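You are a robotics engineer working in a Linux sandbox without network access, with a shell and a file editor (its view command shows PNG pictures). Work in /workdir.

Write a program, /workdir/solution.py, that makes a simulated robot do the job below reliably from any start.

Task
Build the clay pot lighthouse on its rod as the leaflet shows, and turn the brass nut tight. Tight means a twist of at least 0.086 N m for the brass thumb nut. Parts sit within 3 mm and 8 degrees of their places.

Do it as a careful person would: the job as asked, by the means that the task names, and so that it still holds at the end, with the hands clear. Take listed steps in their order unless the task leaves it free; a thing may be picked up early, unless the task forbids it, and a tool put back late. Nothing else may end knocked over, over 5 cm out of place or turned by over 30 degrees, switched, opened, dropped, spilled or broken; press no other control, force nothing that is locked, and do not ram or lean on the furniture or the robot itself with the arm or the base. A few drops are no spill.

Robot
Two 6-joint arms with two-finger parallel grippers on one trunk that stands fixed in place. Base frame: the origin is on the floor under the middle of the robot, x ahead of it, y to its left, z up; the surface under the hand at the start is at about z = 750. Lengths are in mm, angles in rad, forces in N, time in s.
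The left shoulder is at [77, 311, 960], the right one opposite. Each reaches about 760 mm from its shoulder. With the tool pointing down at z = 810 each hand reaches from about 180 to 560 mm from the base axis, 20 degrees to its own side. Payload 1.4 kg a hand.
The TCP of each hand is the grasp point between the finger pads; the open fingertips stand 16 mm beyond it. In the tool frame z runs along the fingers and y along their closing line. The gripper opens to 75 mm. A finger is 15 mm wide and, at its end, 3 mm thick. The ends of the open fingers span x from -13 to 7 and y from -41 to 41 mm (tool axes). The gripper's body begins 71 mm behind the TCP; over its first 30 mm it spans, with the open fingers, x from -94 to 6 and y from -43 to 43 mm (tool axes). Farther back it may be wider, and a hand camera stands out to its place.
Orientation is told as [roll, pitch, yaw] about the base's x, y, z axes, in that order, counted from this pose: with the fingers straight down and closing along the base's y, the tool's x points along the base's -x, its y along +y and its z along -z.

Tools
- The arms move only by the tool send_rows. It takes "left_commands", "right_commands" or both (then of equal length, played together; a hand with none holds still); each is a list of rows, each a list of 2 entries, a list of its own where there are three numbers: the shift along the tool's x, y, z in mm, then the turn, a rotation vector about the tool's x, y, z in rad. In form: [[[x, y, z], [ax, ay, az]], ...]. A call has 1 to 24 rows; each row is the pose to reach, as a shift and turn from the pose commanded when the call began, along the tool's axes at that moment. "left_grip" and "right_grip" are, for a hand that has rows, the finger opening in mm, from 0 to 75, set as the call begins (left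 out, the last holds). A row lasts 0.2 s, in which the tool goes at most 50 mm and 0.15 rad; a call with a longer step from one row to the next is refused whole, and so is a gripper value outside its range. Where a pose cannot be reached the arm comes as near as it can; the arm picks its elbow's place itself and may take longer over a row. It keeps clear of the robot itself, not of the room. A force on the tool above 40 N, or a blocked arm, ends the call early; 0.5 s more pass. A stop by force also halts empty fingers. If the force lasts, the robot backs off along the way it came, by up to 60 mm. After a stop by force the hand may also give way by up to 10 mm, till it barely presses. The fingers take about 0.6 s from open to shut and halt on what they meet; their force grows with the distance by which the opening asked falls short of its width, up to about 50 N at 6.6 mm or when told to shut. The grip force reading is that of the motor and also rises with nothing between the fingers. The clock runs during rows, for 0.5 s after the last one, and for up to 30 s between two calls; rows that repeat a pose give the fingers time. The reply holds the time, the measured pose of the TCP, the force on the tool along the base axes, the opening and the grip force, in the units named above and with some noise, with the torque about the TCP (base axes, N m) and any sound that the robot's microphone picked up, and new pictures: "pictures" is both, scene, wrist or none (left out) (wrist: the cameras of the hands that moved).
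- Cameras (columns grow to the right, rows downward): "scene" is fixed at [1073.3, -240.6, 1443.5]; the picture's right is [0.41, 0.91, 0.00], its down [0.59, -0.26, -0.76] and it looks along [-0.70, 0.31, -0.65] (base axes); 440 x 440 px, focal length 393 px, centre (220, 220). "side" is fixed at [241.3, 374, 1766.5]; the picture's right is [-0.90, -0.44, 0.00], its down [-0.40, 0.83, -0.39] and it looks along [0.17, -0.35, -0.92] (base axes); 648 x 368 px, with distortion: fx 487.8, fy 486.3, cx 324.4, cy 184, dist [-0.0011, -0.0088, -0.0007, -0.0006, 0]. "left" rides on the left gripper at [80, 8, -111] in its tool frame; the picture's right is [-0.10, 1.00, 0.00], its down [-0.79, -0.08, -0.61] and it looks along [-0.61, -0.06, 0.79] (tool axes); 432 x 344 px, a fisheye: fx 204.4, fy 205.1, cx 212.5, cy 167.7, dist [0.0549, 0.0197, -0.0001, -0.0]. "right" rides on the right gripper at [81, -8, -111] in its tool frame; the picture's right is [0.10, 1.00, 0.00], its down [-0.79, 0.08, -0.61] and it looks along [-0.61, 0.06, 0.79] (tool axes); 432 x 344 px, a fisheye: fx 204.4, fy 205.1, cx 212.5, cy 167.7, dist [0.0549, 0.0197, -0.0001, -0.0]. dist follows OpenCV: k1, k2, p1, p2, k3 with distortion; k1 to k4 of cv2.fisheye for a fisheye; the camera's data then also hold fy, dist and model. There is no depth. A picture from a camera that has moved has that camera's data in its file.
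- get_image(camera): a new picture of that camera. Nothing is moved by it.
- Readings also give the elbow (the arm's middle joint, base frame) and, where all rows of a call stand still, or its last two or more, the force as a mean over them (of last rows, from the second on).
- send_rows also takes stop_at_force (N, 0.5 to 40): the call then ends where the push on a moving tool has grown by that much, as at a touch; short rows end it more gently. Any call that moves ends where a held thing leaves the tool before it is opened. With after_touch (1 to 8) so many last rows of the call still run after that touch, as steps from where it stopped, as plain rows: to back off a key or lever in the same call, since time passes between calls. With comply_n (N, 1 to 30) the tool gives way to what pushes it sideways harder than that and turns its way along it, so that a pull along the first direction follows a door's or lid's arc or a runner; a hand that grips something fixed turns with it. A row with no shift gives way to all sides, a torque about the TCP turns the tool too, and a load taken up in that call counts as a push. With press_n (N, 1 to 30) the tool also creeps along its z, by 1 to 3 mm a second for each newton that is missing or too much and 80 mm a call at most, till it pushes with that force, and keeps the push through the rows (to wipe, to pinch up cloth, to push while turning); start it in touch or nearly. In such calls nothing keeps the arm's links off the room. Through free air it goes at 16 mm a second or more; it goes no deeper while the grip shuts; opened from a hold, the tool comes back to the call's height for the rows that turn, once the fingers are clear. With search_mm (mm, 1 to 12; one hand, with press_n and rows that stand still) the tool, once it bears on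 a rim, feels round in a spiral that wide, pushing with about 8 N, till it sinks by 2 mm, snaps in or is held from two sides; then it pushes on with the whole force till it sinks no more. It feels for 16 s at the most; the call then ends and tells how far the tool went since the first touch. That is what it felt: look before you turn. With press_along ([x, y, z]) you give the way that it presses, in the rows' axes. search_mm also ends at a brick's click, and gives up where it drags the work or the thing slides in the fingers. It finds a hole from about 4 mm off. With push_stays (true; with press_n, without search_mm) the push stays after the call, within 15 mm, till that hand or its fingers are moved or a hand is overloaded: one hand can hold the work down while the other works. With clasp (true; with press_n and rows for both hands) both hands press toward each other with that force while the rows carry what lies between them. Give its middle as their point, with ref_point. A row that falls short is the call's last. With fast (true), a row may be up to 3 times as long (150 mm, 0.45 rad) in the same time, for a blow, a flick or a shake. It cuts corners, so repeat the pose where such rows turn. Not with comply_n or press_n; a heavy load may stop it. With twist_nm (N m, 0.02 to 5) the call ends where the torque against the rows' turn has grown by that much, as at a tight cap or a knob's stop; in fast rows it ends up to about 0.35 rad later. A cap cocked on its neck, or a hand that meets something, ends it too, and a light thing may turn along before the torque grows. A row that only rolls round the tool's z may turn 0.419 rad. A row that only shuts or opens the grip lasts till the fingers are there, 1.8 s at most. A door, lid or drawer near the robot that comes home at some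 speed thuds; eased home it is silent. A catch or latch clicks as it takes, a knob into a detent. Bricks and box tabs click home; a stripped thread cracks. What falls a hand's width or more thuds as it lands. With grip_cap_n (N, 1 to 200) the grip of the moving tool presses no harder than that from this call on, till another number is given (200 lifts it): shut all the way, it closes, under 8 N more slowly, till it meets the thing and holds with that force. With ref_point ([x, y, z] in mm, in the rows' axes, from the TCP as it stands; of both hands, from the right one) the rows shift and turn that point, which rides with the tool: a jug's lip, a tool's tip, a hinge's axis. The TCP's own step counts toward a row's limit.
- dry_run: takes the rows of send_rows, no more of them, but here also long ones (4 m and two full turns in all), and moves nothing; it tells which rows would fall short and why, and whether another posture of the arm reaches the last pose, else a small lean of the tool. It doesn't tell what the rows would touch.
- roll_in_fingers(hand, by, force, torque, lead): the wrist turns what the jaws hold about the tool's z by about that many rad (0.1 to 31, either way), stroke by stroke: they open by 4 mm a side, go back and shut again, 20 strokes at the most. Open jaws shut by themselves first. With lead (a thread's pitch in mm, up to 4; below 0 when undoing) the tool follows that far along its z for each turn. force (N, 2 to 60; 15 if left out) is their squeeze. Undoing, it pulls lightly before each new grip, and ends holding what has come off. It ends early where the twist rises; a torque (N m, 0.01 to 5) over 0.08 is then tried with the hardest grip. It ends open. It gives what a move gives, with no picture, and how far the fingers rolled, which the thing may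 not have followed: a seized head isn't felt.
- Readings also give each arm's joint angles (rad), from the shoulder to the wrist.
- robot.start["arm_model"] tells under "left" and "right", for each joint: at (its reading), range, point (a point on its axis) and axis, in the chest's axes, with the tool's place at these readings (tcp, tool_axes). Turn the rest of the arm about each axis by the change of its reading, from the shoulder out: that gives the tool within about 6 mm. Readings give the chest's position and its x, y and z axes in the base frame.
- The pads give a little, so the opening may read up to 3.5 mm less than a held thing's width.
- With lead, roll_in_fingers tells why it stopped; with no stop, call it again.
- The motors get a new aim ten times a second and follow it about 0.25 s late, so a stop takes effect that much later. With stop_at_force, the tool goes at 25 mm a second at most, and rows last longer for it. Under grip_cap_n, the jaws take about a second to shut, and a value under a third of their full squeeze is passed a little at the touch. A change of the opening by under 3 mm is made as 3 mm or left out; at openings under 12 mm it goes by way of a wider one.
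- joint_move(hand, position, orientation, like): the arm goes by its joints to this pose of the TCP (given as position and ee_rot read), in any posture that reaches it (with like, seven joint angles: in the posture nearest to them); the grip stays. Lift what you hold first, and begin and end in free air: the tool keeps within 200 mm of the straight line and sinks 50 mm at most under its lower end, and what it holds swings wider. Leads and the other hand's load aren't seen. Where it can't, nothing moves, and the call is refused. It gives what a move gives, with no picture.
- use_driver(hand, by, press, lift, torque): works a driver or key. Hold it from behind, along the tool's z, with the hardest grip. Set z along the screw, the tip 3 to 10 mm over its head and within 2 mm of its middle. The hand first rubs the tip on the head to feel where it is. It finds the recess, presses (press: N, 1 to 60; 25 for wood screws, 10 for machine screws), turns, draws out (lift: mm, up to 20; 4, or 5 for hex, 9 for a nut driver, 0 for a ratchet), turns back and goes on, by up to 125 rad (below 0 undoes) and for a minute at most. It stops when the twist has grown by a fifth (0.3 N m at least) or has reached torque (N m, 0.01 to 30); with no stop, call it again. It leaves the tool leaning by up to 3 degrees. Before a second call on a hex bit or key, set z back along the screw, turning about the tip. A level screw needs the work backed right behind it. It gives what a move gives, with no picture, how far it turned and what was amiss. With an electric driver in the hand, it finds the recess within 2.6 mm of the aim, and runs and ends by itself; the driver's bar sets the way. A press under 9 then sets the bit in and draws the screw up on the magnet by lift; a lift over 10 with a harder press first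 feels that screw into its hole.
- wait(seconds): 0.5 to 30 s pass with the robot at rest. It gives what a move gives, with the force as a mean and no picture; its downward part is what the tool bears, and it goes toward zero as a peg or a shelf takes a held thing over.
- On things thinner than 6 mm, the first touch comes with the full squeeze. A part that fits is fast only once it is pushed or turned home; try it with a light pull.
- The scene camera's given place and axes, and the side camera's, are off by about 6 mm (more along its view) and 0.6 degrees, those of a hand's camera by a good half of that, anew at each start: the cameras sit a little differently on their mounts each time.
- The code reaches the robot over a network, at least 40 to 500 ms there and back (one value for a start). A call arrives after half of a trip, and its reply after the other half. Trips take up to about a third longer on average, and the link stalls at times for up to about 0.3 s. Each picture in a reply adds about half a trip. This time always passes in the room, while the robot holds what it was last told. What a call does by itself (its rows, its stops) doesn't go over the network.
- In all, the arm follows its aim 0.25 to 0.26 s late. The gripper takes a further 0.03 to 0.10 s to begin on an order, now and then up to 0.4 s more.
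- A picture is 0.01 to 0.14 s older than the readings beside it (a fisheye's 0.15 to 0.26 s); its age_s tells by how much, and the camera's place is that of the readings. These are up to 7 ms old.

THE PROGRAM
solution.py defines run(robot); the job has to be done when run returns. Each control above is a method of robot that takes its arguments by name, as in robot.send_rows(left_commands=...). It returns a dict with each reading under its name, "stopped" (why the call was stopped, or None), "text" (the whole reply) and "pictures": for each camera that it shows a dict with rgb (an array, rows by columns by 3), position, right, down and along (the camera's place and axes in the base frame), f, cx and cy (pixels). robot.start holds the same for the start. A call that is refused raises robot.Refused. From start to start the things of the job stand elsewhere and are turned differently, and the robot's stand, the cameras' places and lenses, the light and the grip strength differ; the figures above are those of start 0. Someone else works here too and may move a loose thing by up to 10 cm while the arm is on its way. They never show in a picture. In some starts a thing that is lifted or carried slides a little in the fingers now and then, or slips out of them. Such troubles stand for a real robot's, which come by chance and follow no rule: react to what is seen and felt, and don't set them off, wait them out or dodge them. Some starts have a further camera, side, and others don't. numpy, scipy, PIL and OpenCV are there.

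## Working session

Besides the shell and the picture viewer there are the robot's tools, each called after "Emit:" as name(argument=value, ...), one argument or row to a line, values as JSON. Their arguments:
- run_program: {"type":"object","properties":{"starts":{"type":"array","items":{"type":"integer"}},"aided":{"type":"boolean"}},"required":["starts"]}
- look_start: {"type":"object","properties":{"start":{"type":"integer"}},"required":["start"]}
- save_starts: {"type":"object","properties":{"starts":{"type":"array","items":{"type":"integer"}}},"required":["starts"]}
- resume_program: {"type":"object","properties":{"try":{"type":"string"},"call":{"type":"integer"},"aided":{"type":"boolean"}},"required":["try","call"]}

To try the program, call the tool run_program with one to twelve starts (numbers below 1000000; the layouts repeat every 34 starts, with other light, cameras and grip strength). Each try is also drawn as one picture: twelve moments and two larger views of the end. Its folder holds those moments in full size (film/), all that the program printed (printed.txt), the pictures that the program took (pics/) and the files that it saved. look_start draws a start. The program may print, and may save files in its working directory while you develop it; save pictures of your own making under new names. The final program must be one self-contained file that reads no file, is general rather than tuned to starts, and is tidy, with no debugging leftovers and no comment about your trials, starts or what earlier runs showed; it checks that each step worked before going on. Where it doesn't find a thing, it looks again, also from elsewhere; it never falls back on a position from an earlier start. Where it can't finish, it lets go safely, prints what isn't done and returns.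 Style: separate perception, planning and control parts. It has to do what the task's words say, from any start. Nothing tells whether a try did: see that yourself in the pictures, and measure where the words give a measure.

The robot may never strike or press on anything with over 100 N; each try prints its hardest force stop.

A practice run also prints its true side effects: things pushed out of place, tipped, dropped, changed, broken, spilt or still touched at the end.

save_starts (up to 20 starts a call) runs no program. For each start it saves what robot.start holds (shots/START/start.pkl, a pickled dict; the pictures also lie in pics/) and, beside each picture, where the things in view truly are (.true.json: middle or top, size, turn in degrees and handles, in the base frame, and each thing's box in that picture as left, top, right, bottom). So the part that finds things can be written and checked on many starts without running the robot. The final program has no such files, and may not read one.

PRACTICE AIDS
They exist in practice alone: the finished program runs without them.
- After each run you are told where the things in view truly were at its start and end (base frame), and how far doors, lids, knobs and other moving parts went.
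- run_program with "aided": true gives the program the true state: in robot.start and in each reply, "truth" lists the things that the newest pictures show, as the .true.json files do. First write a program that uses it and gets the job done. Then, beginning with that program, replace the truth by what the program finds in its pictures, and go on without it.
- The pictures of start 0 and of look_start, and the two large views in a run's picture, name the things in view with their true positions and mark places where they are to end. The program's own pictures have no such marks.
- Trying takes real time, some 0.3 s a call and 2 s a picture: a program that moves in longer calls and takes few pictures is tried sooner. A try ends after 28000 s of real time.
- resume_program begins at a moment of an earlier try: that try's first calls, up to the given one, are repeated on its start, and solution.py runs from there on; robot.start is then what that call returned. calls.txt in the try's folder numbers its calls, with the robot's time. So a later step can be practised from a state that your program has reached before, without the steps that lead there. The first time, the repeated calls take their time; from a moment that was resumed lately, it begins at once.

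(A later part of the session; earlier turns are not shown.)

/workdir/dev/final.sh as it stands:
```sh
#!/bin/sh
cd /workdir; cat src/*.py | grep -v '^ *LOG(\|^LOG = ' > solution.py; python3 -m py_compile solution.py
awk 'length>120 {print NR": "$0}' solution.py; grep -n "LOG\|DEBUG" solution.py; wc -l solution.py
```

```bash
cd /workdir && cp -r src dev/vers/src_046 && sh dev/final.sh && python3 dev/lint.py; sed -n 1,32p solution.py; grep -n "LOG\|open(\|pickle\|environ\|truth\|print(" solution.py; grep -n "#" solution.py | sed 's/^\([0-9]*\):.*# /\1 /' | grep -v "^[0-9]* ====" | cut -c1-140
```

```text
2479 solution.py
unused global run
unused def run
unused local outline _eye 307
"""Build the clay pot lighthouse on its rod and turn the brass nut tight.

The arms read their pose only roughly, so every picture feeds one filter that
holds the places of the parts together with the errors of arms and cameras.
The file has four parts: models, perception, planning and control.
Lengths are in mm, angles in rad, and poses are 4 x 4 matrices.
"""
import itertools
from collections import Counter
from contextlib import suppress
from dataclasses import dataclass, replace

import cv2
import numpy as np
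from scipy.sparse.csgraph import dijkstra
from scipy.spatial.transform import Rotation

# =============================================================================
# Models: poses, the robot and the things of the job
# =============================================================================

DEG = np.pi / 180
X, Y, Z = range(3)
UP = np.array([0.0, 0.0, 1.0])
HANDS = ("left", "right")
OTHER = {"left": "right", "right": "left"}
SIDE = {"left": 1, "right": -1}


def shift(x=0.0, y=0.0, z=0.0):
    pose = np.eye(4)
    pose[:3, 3] = x, y, z
2475:        print("The lighthouse is built and its nut is tight.")
2478:        print(f"Not done: {trouble}. Not on the rod: {', '.join(missing) or 'nothing'}. The nut is not tight.")
19 Models: poses, the robot and the things of the job
114 --- The arms -----------------------------------------------------------------
123 N m per rad
124 a joint trails its aim by this
203 --- Shapes -------------------------------------------------------------------
326 --- The gripper, in the tool frame; a finger's y counts from its pad -----------
368 the beam that the arms stand on
369 stands on it, round the shoulder
375 --- The things of the job ------------------------------------------------------
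382 height of its foot over the board once it is built in
383 height over its foot at which the rod has to find its hole
384 height over its foot down to which the fingers reach
385 the opening that is read while it is held there
386 the hand's best lean from the part's axis, in degrees
387 how far the fingers best stay back, so that their tips meet a narrow rim at its widest
412 its hole, and round it
417 the rod has no colour of its own
423 its x points away from the robot
426 Room that is left to the leaflet on its stand and to the craft things beyond the board, in the board's frame.
432 Perception
572 No picture tells a pose better than this, least of all its distance.
592 Mean and spread of log(red / green), log(blue / green) and log(green), less those of the board.
601 brass that mirrors the board
604 in a picture without a colour cast
640 the names of the bodies that have been made out in it
777 The last three unknowns are a shift and a swelling of the outline that no pose explains.
805 a wide search meets more look-alikes
851 from this near, a hand's camera tells the rod's place this well
859 as each camera last showed it
860 pictures in a row that should have shown a body
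861 places at which it was not when seen from near by
944 then the edges alone can tell, whatever shade does to the colours
1002 A colour that is common beside the board tells little there.
1129 these may rest on the rod's tip
1213 the same pictures may have been taken in before
1222 Planning
1225 the hand looks at a part from this far before it takes it
1228 the robot stops an arm that comes nearer to the other
1229 or whose hand, as the motors read it, comes nearer to its own body
1232 N on the nut as it is tightened, so that the tower does not spin along
1346 the part's; one with like ends may be taken as standing on its other end
1347 the tool's pose in the part's frame
1348 of the part between the fingers
1349 of the fingers on their way down
1351 where the part is to be left, if it is not built in at once
1414 grasps that have not worked; others are tried first
1431 The fingers stay over wider parts below, in which they might catch as they open.
1453 The other hand's camera judges best what this one's cannot if the two look across each other.
1457 it needs room for a first turn, and a level finger hides it from the other hand
1488 it blocks the view
1668 Control
1671 mm a row
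1682 the geometry refuses a pose that has no joint angles
1808 fingers that have closed this far hold no part
1868 the views of the last look round, while nothing has changed
2191 The part may have given way in the fingers, so the pictures have to agree.
2204 the rod may have gone aside with the part
2206 the fingers have caught in something
2219 wherever the part sticks or the hand is stopped, the rod guides it home
2238 this is a look-alike farther down
2255 the thread's lead, and the height at which the nut meets it
2256 N m
2257 N m for each rad by which the soft wrist trails its aim
2258 mm by which the arm gives, beyond what its motors read, for each N
2267 how far the nut has been turned, and the tower's place
2289 its thread catches at the first touch
2402 so far it does not wander by itself
```

Emit:
run_program(
  starts=[255,256,257,258,259,260,261,262,265,266,268,270],
)

```text
start 255: the program ran to its end; ended at 892 s after 537 calls; force stops 0; side effects: none; picture: runs/047_start255/film.png
truly, at the start (base frame, mm): lighthouse base middle [546.0, 216.0, 866.0], turned -7.0 degrees; large pot middle [366.0, 283.0, 789.0], turned -86.0 degrees; long spacer middle [378.0, 91.0, 779.0], turned 84.0 degrees; medium pot middle [486.0, -177.0, 784.0], turned 163.0 degrees; short spacer middle [634.0, -181.0, 775.0], turned 98.0 degrees; small pot middle [456.0, 432.0, 779.0], turned 84.0 degrees; railed gallery middle [603.0, 2.0, 767.0], turned 20.0 degrees; lantern middle [330.0, 47.0, 772.0], turned 156.0 degrees; lantern roof middle [438.0, -43.0, 768.0], turned -139.0 degrees; brass thumb nut middle [441.0, -269.0, 762.0], turned 7.0 degrees; green project board middle [450.0, 93.0, 754.0], turned -85.0 degrees
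truly, at the end (base frame, mm): lighthouse base middle [548.0, 224.0, 866.0], turned -89.0 degrees; large pot middle [549.0, 224.0, 805.0], turned 162.0 degrees; medium pot middle [549.0, 224.0, 855.0], turned 88.0 degrees; small pot middle [549.0, 224.0, 895.0], turned -82.0 degrees; railed gallery middle [549.0, 224.0, 922.0], turned -85.0 degrees; lantern middle [549.0, 224.0, 932.0], turned 57.0 degrees; lantern roof middle [549.0, 224.0, 954.0], turned 128.0 degrees; brass thumb nut middle [548.0, 224.0, 972.0], turned -174.0 degrees; statice sprig middle [591.0, 549.0, 793.0], turned 180.0 degrees; small cotton boll middle [587.0, 559.0, 788.0], turned 180.0 degrees; seed head middle [606.0, 546.0, 794.0], turned 180.0 degrees; straw flower middle [620.0, 554.0, 799.0], turned 180.0 degrees; bunny tail middle [604.0, 573.0, 799.0], turned 180.0 degrees; cotton boll middle [598.0, 587.0, 791.0], turned 180.0 degrees; dried flower pot middle [613.0, 562.0, 770.0], turned 180.0 degrees; grey marker cap middle [643.0, 614.0, 845.0], turned -116.0 degrees
The lighthouse is built and its nut is tight.

start 256: the program ran to its end; ended at 1075 s after 559 calls; force stops 0; side effects: none; picture: runs/047_start256/film.png
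truly, at the start (base frame, mm): lighthouse base middle [543.0, -177.0, 866.0], turned 177.0 degrees; large pot middle [531.0, 174.0, 789.0], turned 60.0 degrees; long spacer middle [384.0, 288.0, 779.0], turned 86.0 degrees; medium pot middle [427.0, -140.0, 784.0], turned -7.0 degrees; short spacer middle [590.0, -20.0, 775.0], turned 173.0 degrees; small pot middle [302.0, 58.0, 779.0], turned 79.0 degrees; railed gallery middle [320.0, -236.0, 767.0], turned 155.0 degrees; lantern middle [583.0, 358.0, 763.0], turned 71.0 degrees; lantern roof middle [374.0, -20.0, 768.0], turned 127.0 degrees; brass thumb nut middle [631.0, 59.0, 768.0], turned 159.0 degrees; green project board middle [472.0, -39.0, 754.0], turned -88.0 degrees
truly, at the end (base frame, mm): lighthouse base middle [560.0, -166.0, 866.0], turned 56.0 degrees; large pot middle [560.0, -167.0, 805.0], turned -54.0 degrees; medium pot middle [560.0, -166.0, 855.0], turned -89.0 degrees; small pot middle [559.0, -167.0, 895.0], turned -48.0 degrees; railed gallery middle [560.0, -167.0, 923.0], turned 42.0 degrees; lantern middle [559.0, -167.0, 933.0], turned 134.0 degrees; lantern roof middle [559.0, -167.0, 954.0], turned -33.0 degrees; brass thumb nut middle [560.0, -166.0, 972.0], turned -82.0 degrees; statice sprig middle [591.0, 449.0, 793.0], turned 180.0 degrees; small cotton boll middle [587.0, 459.0, 788.0], turned 180.0 degrees; seed head middle [606.0, 446.0, 794.0], turned 180.0 degrees; bunny tail middle [604.0, 473.0, 799.0], turned 180.0 degrees; straw flower middle [620.0, 454.0, 799.0], turned 180.0 degrees; cotton boll middle [598.0, 487.0, 791.0], turned 180.0 degrees; grey marker cap middle [643.0, 514.0, 845.0], turned -116.0 degrees; berry sprig middle [628.0, 465.0, 795.0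], turned 180.0 degrees
The lighthouse is built and its nut is tight.

start 257: the program ran to its end; ended at 1128 s after 658 calls; force stops 0; side effects: none; picture: runs/047_start257/film.png
truly, at the start (base frame, mm): lighthouse base middle [564.0, 260.0, 866.0], turned 86.0 degrees; large pot middle [444.0, 278.0, 789.0], turned -177.0 degrees; long spacer middle [552.0, -52.0, 779.0], turned -41.0 degrees; medium pot middle [516.0, -352.0, 784.0], turned -146.0 degrees; short spacer middle [610.0, -279.0, 759.0], turned 91.0 degrees; small pot middle [296.0, 251.0, 779.0], turned -119.0 degrees; railed gallery middle [370.0, -317.0, 767.0], turned 25.0 degrees; lantern middle [328.0, 184.0, 772.0], turned -104.0 degrees; lantern roof middle [314.0, 7.0, 768.0], turned 93.0 degrees; brass thumb nut middle [284.0, -183.0, 768.0], turned 37.0 degrees; green project board middle [415.0, -10.0, 754.0], turned -90.0 degrees; statice sprig middle [541.0, 449.0, 793.0], turned 180.0 degrees; pot lighthouse leaflet middle [709.0, -42.0, 883.0], turned -90.0 degrees; seed head middle [556.0, 446.0, 794.0], turned 180.0 degrees; small cotton boll middle [537.0, 459.0, 788.0], turned 180.0 degrees
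truly, at the end (base frame, mm): lighthouse base middle [566.0, 266.0, 866.0], turned -19.0 degrees; large pot middle [566.0, 267.0, 805.0], turned 48.0 degrees; medium pot middle [566.0, 267.0, 855.0], turned 52.0 degrees; small pot middle [566.0, 267.0, 895.0], turned 132.0 degrees; railed gallery middle [566.0, 267.0, 922.0], turned -79.0 degrees; lantern middle [566.0, 267.0, 932.0], turned 101.0 degrees; lantern roof middle [567.0, 267.0, 954.0], turned -153.0 degrees; brass thumb nut middle [566.0, 266.0, 972.0], turned -176.0 degrees; statice sprig middle [541.0, 449.0, 793.0], turned 180.0 degrees; small cotton boll middle [537.0, 459.0, 788.0], turned 180.0 degrees; seed head middle [556.0, 446.0, 794.0], turned 180.0 degrees; bunny tail middle [554.0, 473.0, 799.0], turned 180.0 degrees; straw flower middle [570.0, 454.0, 799.0], turned 180.0 degrees; grey marker cap middle [593.0, 514.0, 845.0], turned -116.0 degrees; cotton boll middle [548.0, 487.0, 791.0], turned 180.0 degrees; mint marker cap middle [607.0, 498.0, 842.0], turned -126.0 degrees
The lighthouse is built and its nut is tight.

start 258: the program did not end by itself; ended at 98 s after 59 calls; force stops 0; side effects: none; picture: runs/047_start258/film.png
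truly, at the start (base frame, mm): lighthouse base middle [539.0, -160.0, 866.0], turned 7.0 degrees; large pot middle [365.0, 335.0, 789.0], turned 153.0 degrees; long spacer middle [314.0, 198.0, 779.0], turned 74.0 degrees; medium pot middle [536.0, -358.0, 784.0], turned -51.0 degrees; short spacer middle [229.0, 13.0, 766.0], turned 134.0 degrees; small pot middle [268.0, -76.0, 779.0], turned -36.0 degrees; railed gallery middle [344.0, -10.0, 767.0], turned 86.0 degrees; lantern middle [305.0, 55.0, 772.0], turned 1.0 degrees; lantern roof middle [337.0, -228.0, 768.0], turned -48.0 degrees; brass thumb nut middle [564.0, 17.0, 768.0], turned -158.0 degrees; green project board middle [415.0, -10.0, 754.0], turned -90.0 degrees; pot lighthouse leaflet middle [715.0, -50.0, 883.0], turned -90.0 degrees; statice sprig middle [541.0, 449.0, 793.0], turned 180.0 degrees
truly, at the end (base frame, mm): lighthouse base middle [537.0, -161.0, 866.0], turned 7.0 degrees; large pot middle [537.0, -160.0, 805.0], turned 160.0 degrees; long spacer middle [314.0, 198.0, 779.0], turned 74.0 degrees; medium pot middle [536.0, -358.0, 784.0], turned -51.0 degrees; short spacer middle [229.0, 13.0, 766.0], turned 134.0 degrees; small pot middle [268.0, -76.0, 779.0], turned -36.0 degrees; railed gallery middle [344.0, -10.0, 767.0], turned 86.0 degrees; lantern middle [305.0, 55.0, 772.0], turned 1.0 degrees; lantern roof middle [337.0, -228.0, 768.0], turned -48.0 degrees; brass thumb nut middle [564.0, 17.0, 768.0], turned -158.0 degrees; green project board middle [415.0, -10.0, 754.0], turned -90.0 degrees; pot lighthouse leaflet middle [715.0, -50.0, 883.0], turned -90.0 degrees

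start 259: the program ran to its end; ended at 779 s after 529 calls; force stops 0; side effects: none; picture: runs/047_start259/film.png
truly, at the start (base frame, mm): lighthouse base middle [395.0, -10.0, 866.0], turned -90.0 degrees; large pot middle [209.0, 191.0, 789.0], turned 166.0 degrees; long spacer middle [486.0, 58.0, 779.0], turned 104.0 degrees; medium pot middle [456.0, -323.0, 784.0], turned -40.0 degrees; short spacer middle [330.0, -221.0, 775.0], turned 1.0 degrees; small pot middle [367.0, 265.0, 779.0], turned -132.0 degrees; railed gallery middle [215.0, -305.0, 767.0], turned 103.0 degrees; lantern middle [524.0, -121.0, 772.0], turned 161.0 degrees; lantern roof middle [264.0, 3.0, 768.0], turned 115.0 degrees; brass thumb nut middle [349.0, 172.0, 768.0], turned 15.0 degrees; green project board middle [365.0, -10.0, 754.0], turned -90.0 degrees; pot lighthouse leaflet middle [654.0, -59.0, 883.0], turned -90.0 degrees
truly, at the end (base frame, mm): lighthouse base middle [400.0, -10.0, 866.0], turned 63.0 degrees; large pot middle [400.0, -10.0, 805.0], turned -131.0 degrees; medium pot middle [399.0, -10.0, 855.0], turned 137.0 degrees; small pot middle [399.0, -10.0, 895.0], turned 13.0 degrees; railed gallery middle [400.0, -10.0, 923.0], turned -76.0 degrees; lantern middle [400.0, -10.0, 933.0], turned -15.0 degrees; lantern roof middle [399.0, -10.0, 954.0], turned -118.0 degrees; brass thumb nut middle [400.0, -10.0, 972.0], turned 28.0 degrees; statice sprig middle [491.0, 449.0, 793.0], turned 180.0 degrees; seed head middle [506.0, 446.0, 794.0], turned 180.0 degrees; straw flower middle [520.0, 454.0, 799.0], turned 180.0 degrees; bunny tail middle [504.0, 473.0, 799.0], turned 180.0 degrees; grey marker cap middle [543.0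, 514.0, 845.0], turned -116.0 degrees; mint marker cap middle [557.0, 498.0, 842.0], turned -126.0 degrees; cotton boll middle [498.0, 487.0, 791.0], turned 180.0 degrees; lemon yellow marker cap middle [530.0, 543.0, 838.0], turned -175.0 degrees
The lighthouse is built and its nut is tight.

start 260: the program ran to its end; ended at 899 s after 544 calls; force stops 0; side effects: none; picture: runs/047_start260/film.png
truly, at the start (base frame, mm): lighthouse base middle [452.0, 180.0, 866.0], turned 60.0 degrees; large pot middle [346.0, 397.0, 789.0], turned -113.0 degrees; long spacer middle [331.0, 201.0, 779.0], turned -116.0 degrees; medium pot middle [598.0, -210.0, 784.0], turned 30.0 degrees; short spacer middle [522.0, -139.0, 775.0], turned 83.0 degrees; small pot middle [597.0, 185.0, 779.0], turned -100.0 degrees; railed gallery middle [371.0, -13.0, 767.0], turned -131.0 degrees; lantern middle [522.0, 446.0, 772.0], turned -176.0 degrees; lantern roof middle [302.0, 136.0, 768.0], turned -145.0 degrees; brass thumb nut middle [644.0, 85.0, 762.0], turned -56.0 degrees; green project board middle [462.0, 102.0, 754.0], turned -87.0 degrees; statice sprig middle [591.0, 549.0, 793.0], turned 180.0 degrees; seed head middle [606.0, 546.0, 794.0], turned 180.0 degrees; small cotton boll middle [587.0, 559.0, 788.0], turned 180.0 degrees; straw flower middle [620.0, 554.0, 799.0], turned 180.0 degrees; bunny tail middle [604.0, 573.0, 799.0], turned 180.0 degrees
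truly, at the end (base frame, mm): lighthouse base middle [454.0, 184.0, 866.0], turned -113.0 degrees; large pot middle [455.0, 183.0, 805.0], turned -9.0 degrees; medium pot middle [454.0, 184.0, 855.0], turned -100.0 degrees; small pot middle [454.0, 183.0, 895.0], turned 39.0 degrees; railed gallery middle [454.0, 183.0, 922.0], turned 23.0 degrees; lantern middle [454.0, 183.0, 932.0], turned -90.0 degrees; lantern roof middle [454.0, 183.0, 954.0], turned 8.0 degrees; brass thumb nut middle [454.0, 184.0, 972.0], turned -90.0 degrees; statice sprig middle [591.0, 549.0, 793.0], turned 180.0 degrees; small cotton boll middle [587.0, 559.0, 788.0], turned 180.0 degrees; seed head middle [606.0, 546.0, 794.0], turned 180.0 degrees; straw flower middle [620.0, 554.0, 799.0], turned 180.0 degrees; bunny tail middle [604.0, 573.0, 799.0], turned 180.0 degrees; cotton boll middle [598.0, 587.0, 791.0], turned 180.0 degrees; berry sprig middle [628.0, 565.0, 795.0], turned 180.0 degrees; dried flower pot middle [613.0, 562.0, 770.0], turned 180.0 degrees
The lighthouse is built and its nut is tight.

start 261: the program ran to its end; ended at 959 s after 566 calls; force stops 0; side effects: none; picture: runs/047_start261/film.png
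truly, at the start (base frame, mm): lighthouse base middle [439.0, 27.0, 866.0], turned 38.0 degrees; large pot middle [468.0, 244.0, 789.0], turned -47.0 degrees; long spacer middle [295.0, 134.0, 779.0], turned -32.0 degrees; medium pot middle [284.0, -45.0, 784.0], turned 3.0 degrees; short spacer middle [526.0, -256.0, 775.0], turned -139.0 degrees; small pot middle [331.0, 350.0, 777.0], turned -130.0 degrees; railed gallery middle [249.0, -168.0, 767.0], turned 42.0 degrees; lantern middle [217.0, 68.0, 763.0], turned 90.0 degrees; lantern roof middle [425.0, -304.0, 768.0], turned 165.0 degrees; brass thumb nut middle [570.0, -169.0, 768.0], turned -174.0 degrees; statice sprig middle [541.0, 449.0, 793.0], turned 180.0 degrees; small cotton boll middle [537.0, 459.0, 788.0], turned 180.0 degrees; green project board middle [415.0, -10.0, 754.0], turned -90.0 degrees; bunny tail middle [554.0, 473.0, 799.0], turned 180.0 degrees; seed head middle [556.0, 446.0, 794.0], turned 180.0 degrees; cotton boll middle [548.0, 487.0, 791.0], turned 180.0 degrees
truly, at the end (base frame, mm): lighthouse base middle [447.0, 26.0, 866.0], turned -132.0 degrees; large pot middle [447.0, 25.0, 805.0], turned 151.0 degrees; medium pot middle [448.0, 26.0, 855.0], turned -134.0 degrees; small pot middle [447.0, 26.0, 895.0], turned -108.0 degrees; railed gallery middle [447.0, 26.0, 922.0], turned -133.0 degrees; lantern middle [447.0, 26.0, 932.0], turned -35.0 degrees; lantern roof middle [447.0, 25.0, 954.0], turned -42.0 degrees; brass thumb nut middle [447.0, 26.0, 972.0], turned -155.0 degrees; statice sprig middle [541.0, 449.0, 793.0], turned 180.0 degrees; small cotton boll middle [537.0, 459.0, 788.0], turned 180.0 degrees; seed head middle [556.0, 446.0, 794.0],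 turned 180.0 degrees; bunny tail middle [554.0, 473.0, 799.0], turned 180.0 degrees; straw flower middle [570.0, 454.0, 799.0], turned 180.0 degrees; grey marker cap middle [593.0, 514.0, 845.0], turned -116.0 degrees; cotton boll middle [548.0, 487.0, 791.0], turned 180.0 degrees; mint marker cap middle [607.0, 498.0, 842.0], turned -126.0 degrees
The lighthouse is built and its nut is tight.

start 262: the program ran to its end; ended at 914 s after 530 calls; force stops 0; side effects: none; picture: runs/047_start262/film.png
truly, at the start (base frame, mm): lighthouse base middle [474.0, 19.0, 866.0], turned 107.0 degrees; large pot middle [503.0, 293.0, 789.0], turned 0.0 degrees; long spacer middle [250.0, -23.0, 779.0], turned -49.0 degrees; medium pot middle [411.0, -302.0, 784.0], turned -124.0 degrees; short spacer middle [352.0, -75.0, 775.0], turned 104.0 degrees; small pot middle [185.0, 183.0, 777.0], turned 115.0 degrees; railed gallery middle [221.0, -226.0, 767.0], turned -140.0 degrees; lantern middle [324.0, 210.0, 772.0], turned 96.0 degrees; lantern roof middle [361.0, -130.0, 768.0], turned -113.0 degrees; brass thumb nut middle [339.0, -189.0, 768.0], turned 176.0 degrees; green project board middle [365.0, -10.0, 754.0], turned -90.0 degrees; pot lighthouse leaflet middle [665.0, -50.0, 883.0], turned -90.0 degrees
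truly, at the end (base frame, mm): lighthouse base middle [480.0, 17.0, 866.0], turned -63.0 degrees; large pot middle [481.0, 17.0, 805.0], turned 92.0 degrees; medium pot middle [481.0, 18.0, 855.0], turned 90.0 degrees; short spacer middle [480.0, 17.0, 895.0], turned -43.0 degrees; small pot middle [480.0, 18.0, 895.0], turned -160.0 degrees; railed gallery middle [480.0, 18.0, 922.0], turned 114.0 degrees; lantern middle [480.0, 18.0, 932.0], turned -82.0 degrees; lantern roof middle [480.0, 18.0, 954.0], turned 61.0 degrees; brass thumb nut middle [480.0, 17.0, 972.0], turned -134.0 degrees; statice sprig middle [491.0, 449.0, 793.0], turned 180.0 degrees; seed head middle [506.0, 446.0, 794.0], turned 180.0 degrees; straw flower middle [520.0, 454.0, 799.0], turned -180.0 degrees; small cotton boll middle [487.0, 459.0, 788.0], turned 180.0 degrees; bunny tail middle [504.0, 473.0, 799.0], turned -180.0 degrees; grey marker cap middle [543.0, 514.0, 845.0], turned -116.0 degrees; mint marker cap middle [556.0, 498.0, 842.0], turned -126.0 degrees
The lighthouse is built and its nut is tight.

start 265: the program ran to its end; ended at 909 s after 569 calls; force stops 0; side effects: none; picture: runs/047_start265/film.png
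truly, at the start (base frame, mm): lighthouse base middle [457.0, 73.0, 866.0], turned -93.0 degrees; large pot middle [627.0, 88.0, 789.0], turned 17.0 degrees; long spacer middle [670.0, -32.0, 779.0], turned -86.0 degrees; medium pot middle [678.0, -388.0, 784.0], turned -1.0 degrees; short spacer middle [440.0, -320.0, 775.0], turned 133.0 degrees; small pot middle [429.0, -136.0, 779.0], turned -179.0 degrees; railed gallery middle [501.0, -387.0, 767.0], turned -160.0 degrees; lantern middle [364.0, 105.0, 772.0], turned 170.0 degrees; lantern roof middle [503.0, -213.0, 768.0], turned -51.0 degrees; brass thumb nut middle [633.0, -286.0, 768.0], turned -68.0 degrees; green project board middle [522.0, -90.0, 754.0], turned -89.0 degrees; statice sprig middle [641.0, 399.0, 793.0], turned 180.0 degrees; bunny tail middle [654.0, 423.0, 799.0], turned 180.0 degrees; cotton boll middle [648.0, 437.0, 791.0], turned 180.0 degrees; seed head middle [656.0, 396.0, 794.0], turned 180.0 degrees; straw flower middle [670.0, 404.0, 799.0], turned 180.0 degrees
truly, at the end (base frame, mm): lighthouse base middle [462.0, 74.0, 866.0], turned 163.0 degrees; large pot middle [462.0, 74.0, 805.0], turned -64.0 degrees; medium pot middle [462.0, 74.0, 855.0], turned -78.0 degrees; small pot middle [462.0, 74.0, 895.0], turned 109.0 degrees; railed gallery middle [462.0, 74.0, 922.0], turned 166.0 degrees; lantern middle [462.0, 74.0, 932.0], turned -11.0 degrees; lantern roof middle [463.0, 74.0, 954.0], turned 138.0 degrees; brass thumb nut middle [462.0, 74.0, 972.0], turned 59.0 degrees; statice sprig middle [641.0, 399.0, 793.0], turned 180.0 degrees; small cotton boll middle [637.0, 409.0, 788.0], turned 180.0 degrees; bunny tail middle [654.0, 423.0, 799.0], turned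 180.0 degrees; seed head middle [656.0, 396.0, 794.0], turned 180.0 degrees; cotton boll middle [648.0, 437.0, 791.0], turned 180.0 degrees; straw flower middle [670.0, 404.0, 799.0], turned 180.0 degrees; grey marker cap middle [693.0, 464.0, 845.0], turned -116.0 degrees; lemon yellow marker cap middle [680.0, 493.0, 838.0], turned -175.0 degrees
The lighthouse is built and its nut is tight.

start 266: the program ran to its end; ended at 923 s after 536 calls; force stops 0; side effects: none; picture: runs/047_start266/film.png
truly, at the start (base frame, mm): lighthouse base middle [418.0, -93.0, 866.0], turned 135.0 degrees; large pot middle [439.0, 369.0, 789.0], turned 99.0 degrees; long spacer middle [331.0, 242.0, 770.0], turned 128.0 degrees; medium pot middle [657.0, -40.0, 784.0], turned -13.0 degrees; short spacer middle [509.0, 167.0, 775.0], turned 33.0 degrees; small pot middle [509.0, 249.0, 779.0], turned -179.0 degrees; railed gallery middle [524.0, -233.0, 767.0], turned -35.0 degrees; lantern middle [724.0, 295.0, 763.0], turned -91.0 degrees; lantern roof middle [613.0, -168.0, 768.0], turned -106.0 degrees; brass thumb nut middle [328.0, 134.0, 759.0], turned 103.0 degrees; statice sprig middle [641.0, 549.0, 793.0], turned 180.0 degrees; small cotton boll middle [637.0, 559.0, 788.0], turned 180.0 degrees; green project board middle [529.0, 77.0, 754.0], turned -89.0 degrees; seed head middle [656.0, 546.0, 794.0], turned 180.0 degrees; bunny tail middle [654.0, 573.0, 799.0], turned 180.0 degrees; cotton boll middle [648.0, 587.0, 791.0], turned 180.0 degrees
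truly, at the end (base frame, mm): lighthouse base middle [417.0, -85.0, 866.0], turned -8.0 degrees; large pot middle [418.0, -86.0, 805.0], turned -165.0 degrees; medium pot middle [418.0, -86.0, 855.0], turned 165.0 degrees; small pot middle [418.0, -85.0, 895.0], turned -61.0 degrees; railed gallery middle [418.0, -85.0, 922.0], turned -143.0 degrees; lantern middle [418.0, -85.0, 932.0], turned -130.0 degrees; lantern roof middle [418.0, -86.0, 954.0], turned 114.0 degrees; brass thumb nut middle [417.0, -85.0, 972.0], turned 139.0 degrees; statice sprig middle [641.0, 549.0, 793.0], turned 180.0 degrees; small cotton boll middle [637.0, 559.0, 788.0], turned 180.0 degrees; seed head middle [656.0, 546.0, 794.0], turned 180.0 degrees; straw flower middle [670.0, 554.0, 799.0], turned 180.0 degrees; bunny tail middle [654.0, 573.0, 799.0], turned 180.0 degrees; cotton boll middle [648.0, 587.0, 791.0], turned 180.0 degrees
The lighthouse is built and its nut is tight.

start 268: the program ran to its end; ended at 918 s after 539 calls; force stops 0; side effects: none; picture: runs/047_start268/film.png
truly, at the start (base frame, mm): lighthouse base middle [557.0, 268.0, 866.0], turned 19.0 degrees; large pot middle [428.0, 183.0, 789.0], turned 5.0 degrees; long spacer middle [445.0, 80.0, 779.0], turned -94.0 degrees; medium pot middle [457.0, -167.0, 784.0], turned 53.0 degrees; short spacer middle [471.0, -371.0, 760.0], turned -179.0 degrees; small pot middle [242.0, 131.0, 779.0], turned 7.0 degrees; railed gallery middle [378.0, -287.0, 767.0], turned -166.0 degrees; lantern middle [420.0, 7.0, 772.0], turned -70.0 degrees; lantern roof middle [575.0, 125.0, 768.0], turned -169.0 degrees; brass thumb nut middle [247.0, -167.0, 768.0], turned 168.0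 degrees; green project board middle [410.0, 1.0, 754.0], turned -89.0 degrees; statice sprig middle [541.0, 449.0, 793.0], turned 180.0 degrees; small cotton boll middle [537.0, 459.0, 788.0], turned 180.0 degrees; bunny tail middle [554.0, 473.0, 799.0], turned 180.0 degrees; cotton boll middle [548.0, 487.0, 791.0], turned 180.0 degrees; seed head middle [556.0, 446.0, 794.0], turned 180.0 degrees
truly, at the end (base frame, mm): lighthouse base middle [567.0, 271.0, 866.0], turned -85.0 degrees; large pot middle [568.0, 270.0, 805.0], turned -128.0 degrees; medium pot middle [567.0, 271.0, 855.0], turned -46.0 degrees; short spacer middle [567.0, 271.0, 895.0], turned -106.0 degrees; small pot middle [568.0, 271.0, 895.0], turned -70.0 degrees; railed gallery middle [567.0, 271.0, 922.0], turned 74.0 degrees; lantern middle [567.0, 271.0, 932.0], turned 147.0 degrees; lantern roof middle [567.0, 270.0, 954.0], turned 4.0 degrees; brass thumb nut middle [567.0, 271.0, 972.0], turned -56.0 degrees; statice sprig middle [541.0, 449.0, 793.0], turned 180.0 degrees; small cotton boll middle [537.0, 459.0, 788.0], turned 180.0 degrees; seed head middle [556.0, 446.0, 794.0], turned 180.0 degrees; bunny tail middle [554.0, 473.0, 799.0], turned 180.0 degrees; straw flower middle [570.0, 454.0, 799.0], turned 180.0 degrees; grey marker cap middle [593.0, 514.0, 845.0], turned -116.0 degrees; cotton boll middle [548.0, 487.0, 791.0], turned 180.0 degrees
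The lighthouse is built and its nut is tight.

start 270: the program ran to its end; ended at 587 s after 394 calls; force stops 0; side effects: none; picture: runs/047_start270/film.png
truly, at the start (base frame, mm): lighthouse base middle [456.0, -186.0, 866.0], turned -1.0 degrees; large pot middle [594.0, 370.0, 789.0], turned -75.0 degrees; long spacer middle [362.0, 214.0, 759.0], turned -90.0 degrees; medium pot middle [618.0, -230.0, 784.0], turned -32.0 degrees; short spacer middle [463.0, -11.0, 775.0], turned -155.0 degrees; small pot middle [470.0, 76.0, 779.0], turned 12.0 degrees; railed gallery middle [410.0, -42.0, 767.0], turned 92.0 degrees; lantern middle [594.0, 205.0, 772.0], turned -166.0 degrees; lantern roof middle [483.0, -84.0, 768.0], turned 88.0 degrees; brass thumb nut middle [760.0, 79.0, 760.0], turned 42.0 degrees; green project board middle [565.0, 79.0, 754.0], turned -90.0 degrees
truly, at the end (base frame, mm): lighthouse base middle [454.0, -183.0, 866.0], turned -1.0 degrees; large pot middle [454.0, -183.0, 805.0], turned -157.0 degrees; medium pot middle [453.0, -183.0, 855.0], turned -2.0 degrees; small pot middle [453.0, -183.0, 895.0], turned 19.0 degrees; railed gallery middle [453.0, -183.0, 923.0], turned 100.0 degrees; lantern middle [454.0, -182.0, 933.0], turned 166.0 degrees; lantern roof middle [453.0, -182.0, 955.0], turned 118.0 degrees; brass thumb nut middle [760.0, 79.0, 760.0], turned 42.0 degrees; statice sprig middle [691.0, 549.0, 793.0], turned 180.0 degrees
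Not done: no hand can take the brass thumb nut where it is. Not on the rod: brass thumb nut. The nut is not tight.
```

```bash
cd /workdir; ls -la runs/047_start258 runs/047_start257 | head -30; cat runs/047_start258/printed.txt | tail -30; tail -8 runs/047_start258/calls.txt | cut -c1-220; ls -la --time-style=full-iso runs/047_start258/pics | tail -4; stat -c '%y %n' runs/047_start25[5-9]/film.png; dmesg 2>/dev/null | tail -5; df -h /workdir | tail -1; free -m
```

```text
runs/047_start257:
total 1360
drwxr-xr-x   4 agent agent    4096 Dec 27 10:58 .
drwxr-xr-x 156 agent agent    4096 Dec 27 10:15 ..
-rw-r--r--   1 agent agent   14353 Jan  1  1970 calls.txt
drwxr-xr-x   2 agent agent    4096 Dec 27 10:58 film
-rw-r--r--   1 agent agent 1204959 Jan  1  1970 film.png
drwxr-xr-x   2 agent agent   20480 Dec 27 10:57 pics
-rw-r--r--   1 agent agent      46 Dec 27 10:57 printed.txt
-rw-r--r--   1 agent agent  129042 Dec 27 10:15 solution.py

runs/047_start258:
total 1356
drwxr-xr-x   4 agent agent    4096 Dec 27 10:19 .
drwxr-xr-x 156 agent agent    4096 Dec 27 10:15 ..
-rw-r--r--   1 agent agent    1164 Jan  1  1970 calls.txt
drwxr-xr-x   2 agent agent    4096 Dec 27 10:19 film
-rw-r--r--   1 agent agent 1233485 Jan  1  1970 film.png
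drwxr-xr-x   2 agent agent    4096 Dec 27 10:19 pics
-rw-r--r--   1 agent agent       0 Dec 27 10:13 printed.txt
-rw-r--r--   1 agent agent  129042 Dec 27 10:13 solution.py
52 91.3 s send_rows
53 92.6 s send_rows
54 93.9 s send_rows
55 95.2 s send_rows
56 96.3 s send_rows
57 97.8 s send_rows
58 98.0 s get_image
59 98.3 s get_image
-rw-r--r-- 1 agent agent    271 1970-01-01 00:00:00.000000000 +0000 069_right.json
-rw-r--r-- 1 agent agent 216526 1970-01-01 00:00:00.000000000 +0000 069_right.png
-rw-r--r-- 1 agent agent    271 1970-01-01 00:00:00.000000000 +0000 070_left.json
-rw-r--r-- 1 agent agent 227939 1970-01-01 00:00:00.000000000 +0000 070_left.png
1970-01-01 00:00:00.000000000 +0000 runs/047_start255/film.png
1970-01-01 00:00:00.000000000 +0000 runs/047_start256/film.png
1970-01-01 00:00:00.000000000 +0000 runs/047_start257/film.png
1970-01-01 00:00:00.000000000 +0000 runs/047_start258/film.png
1970-01-01 00:00:00.000000000 +0000 runs/047_start259/film.png
/dev/vda        252G   12G   70G  14% /
               total        used        free      shared  buff/cache   available
Mem:            3984         389        3505          13         340        3594
Swap:              0           0           0
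```

View /workdir/runs/047_start258/film.png

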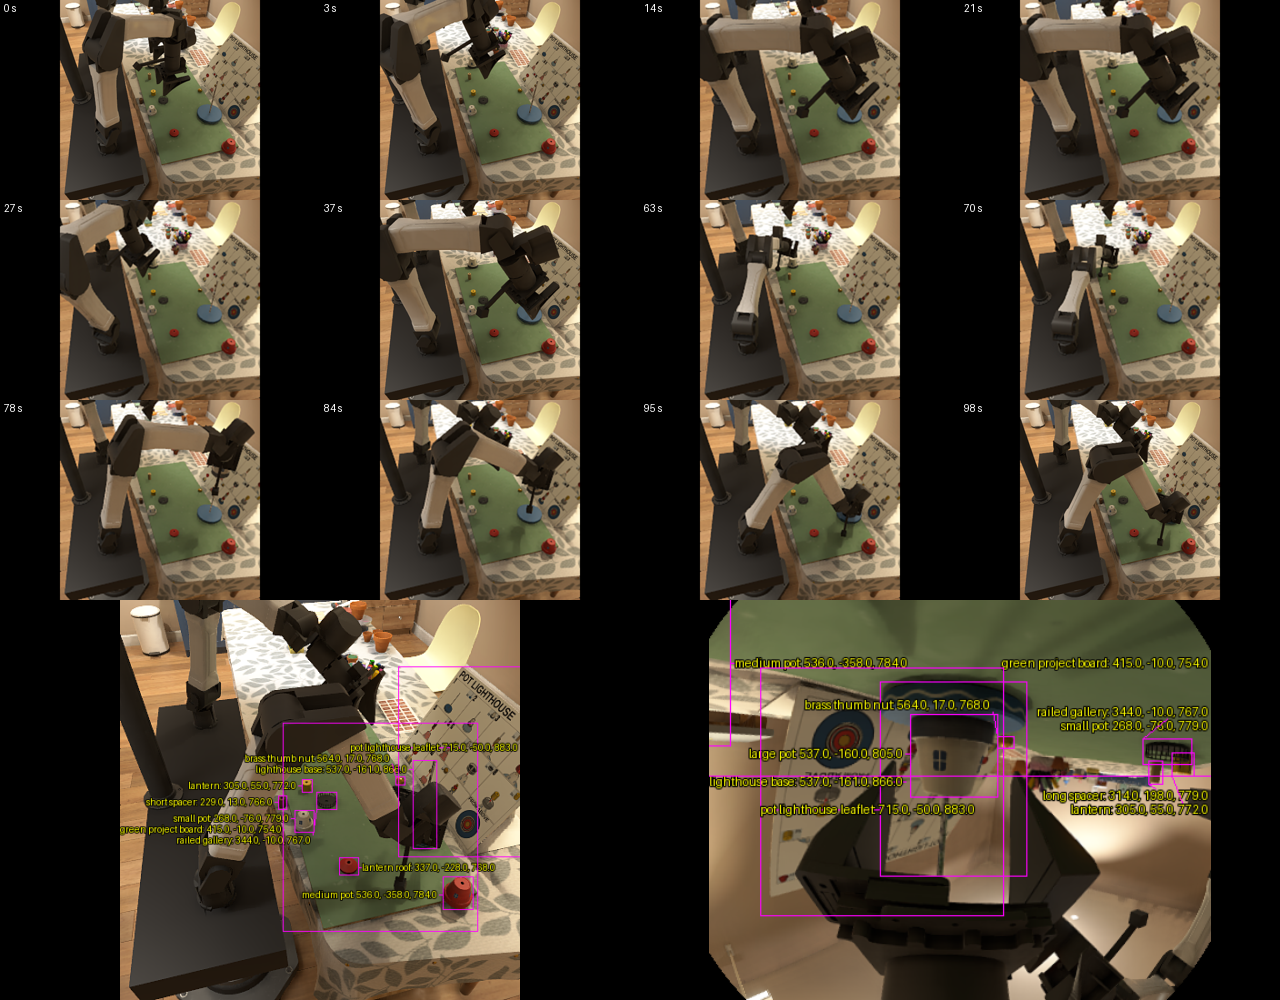

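```bash
cd /workdir; wc -l src/*.py; cat /tmp/m1.py; grep -n "def \|^class " src/6_plan.py; free -m
```

```text
   200 src/1_geometry.py
   228 src/2_things.py
   161 src/3_world.py
   257 src/4_view.py
   377 src/5_perceive.py
   446 src/6_plan.py
   141 src/7_arms.py
   695 src/8_build.py
  2505 total
import resource,tracemalloc
rss=lambda: resource.getrusage(resource.RUSAGE_SELF).ru_maxrss//1024
exec(open('/workdir/dev/t_plan.py').read().split("if __name__")[0])
print('imports',rss())
per=true_world(20); w=per.world; pl=Planner(w); print('world',rss())
tracemalloc.start()
for p in PARTS[:4]:
    tracemalloc.reset_peak(); t=time.time(); g=pl.fetch(p); print(p.name,'peak MB',tracemalloc.get_traced_memory()[1]>>20,rss(),round(time.time()-t,1))
    w.put(p.name,w.pose(BASE)@shift(z=p.seat),RESTING_SPREAD,BASE)
17:class Space:
20:    def __init__(self, world, hand, opening, ignore=(), other_joints=None, floor=None, fingers=True, tight=False):
44:    def gaps(self, joints):
60:    def gap_to_body(self, joints):
67:    def clearance(self, joints):
70:    def cost(self, tools, wanted=14.0, least=3.0):
81:    def _spare_joints(self, ends):
91:    def route(self, start, goal, margin):
96:        def is_clear(joints):
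125:class Grasp:
136:    def tool(self):
139:    def on(self, pose):
146:def turned_over(part):
150:def open_width(width, tight=False):
154:def is_endwise(hold):
159:def suits_rod(hold):
164:def squared_up(part, held):
170:def hover_over(tool):
177:def backed_off(tool, distance=60.0):
184:def rod_heights(part):
189:class Planner:
194:    def __init__(self, world):
198:    def on_rod(self, height, spin, hold):
202:    def hold_of(self, hand, part):
207:    def lowest_on_rod(self, hand, part, spin):
220:    def mount_poses(self, part, spin, hold, short=0.0):
227:    def mount_spin(self, hand, part, hold):
246:    def _holds(part):
250:        def across(leans, grip):
265:    def _grasp_costs(self, hand, tools, space, tight):
276:    def grasps(self, part, pose, tight=False):
294:    def direct(self, part, pose):
305:    def free_spots(self, part):
318:    def set_downs(self, grasp, spot):
332:    def landing(self, part, pose, hand):
338:    def put_aside(self, grasp):
345:    def fetch(self, part):
363:    def make_way(self, part):
374:    def survey_targets(self, reach):
384:    def viewpoints(self, hand, target, aside, distances, heights):
394:    def look_at(self, hand, target, floor, roll=0.0):
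402:    def observe_from(self, hand, busy):
411:    def rest_poses(self, hand, busy=None):
419:    def _nut_sweep(self, hand, spare):
436:    def nut_station(self):
438:        def worth(station):
               total        used        free      shared  buff/cache   available
Mem:            3984         365        3406          13         464        3619
Swap:              0           0           0
```

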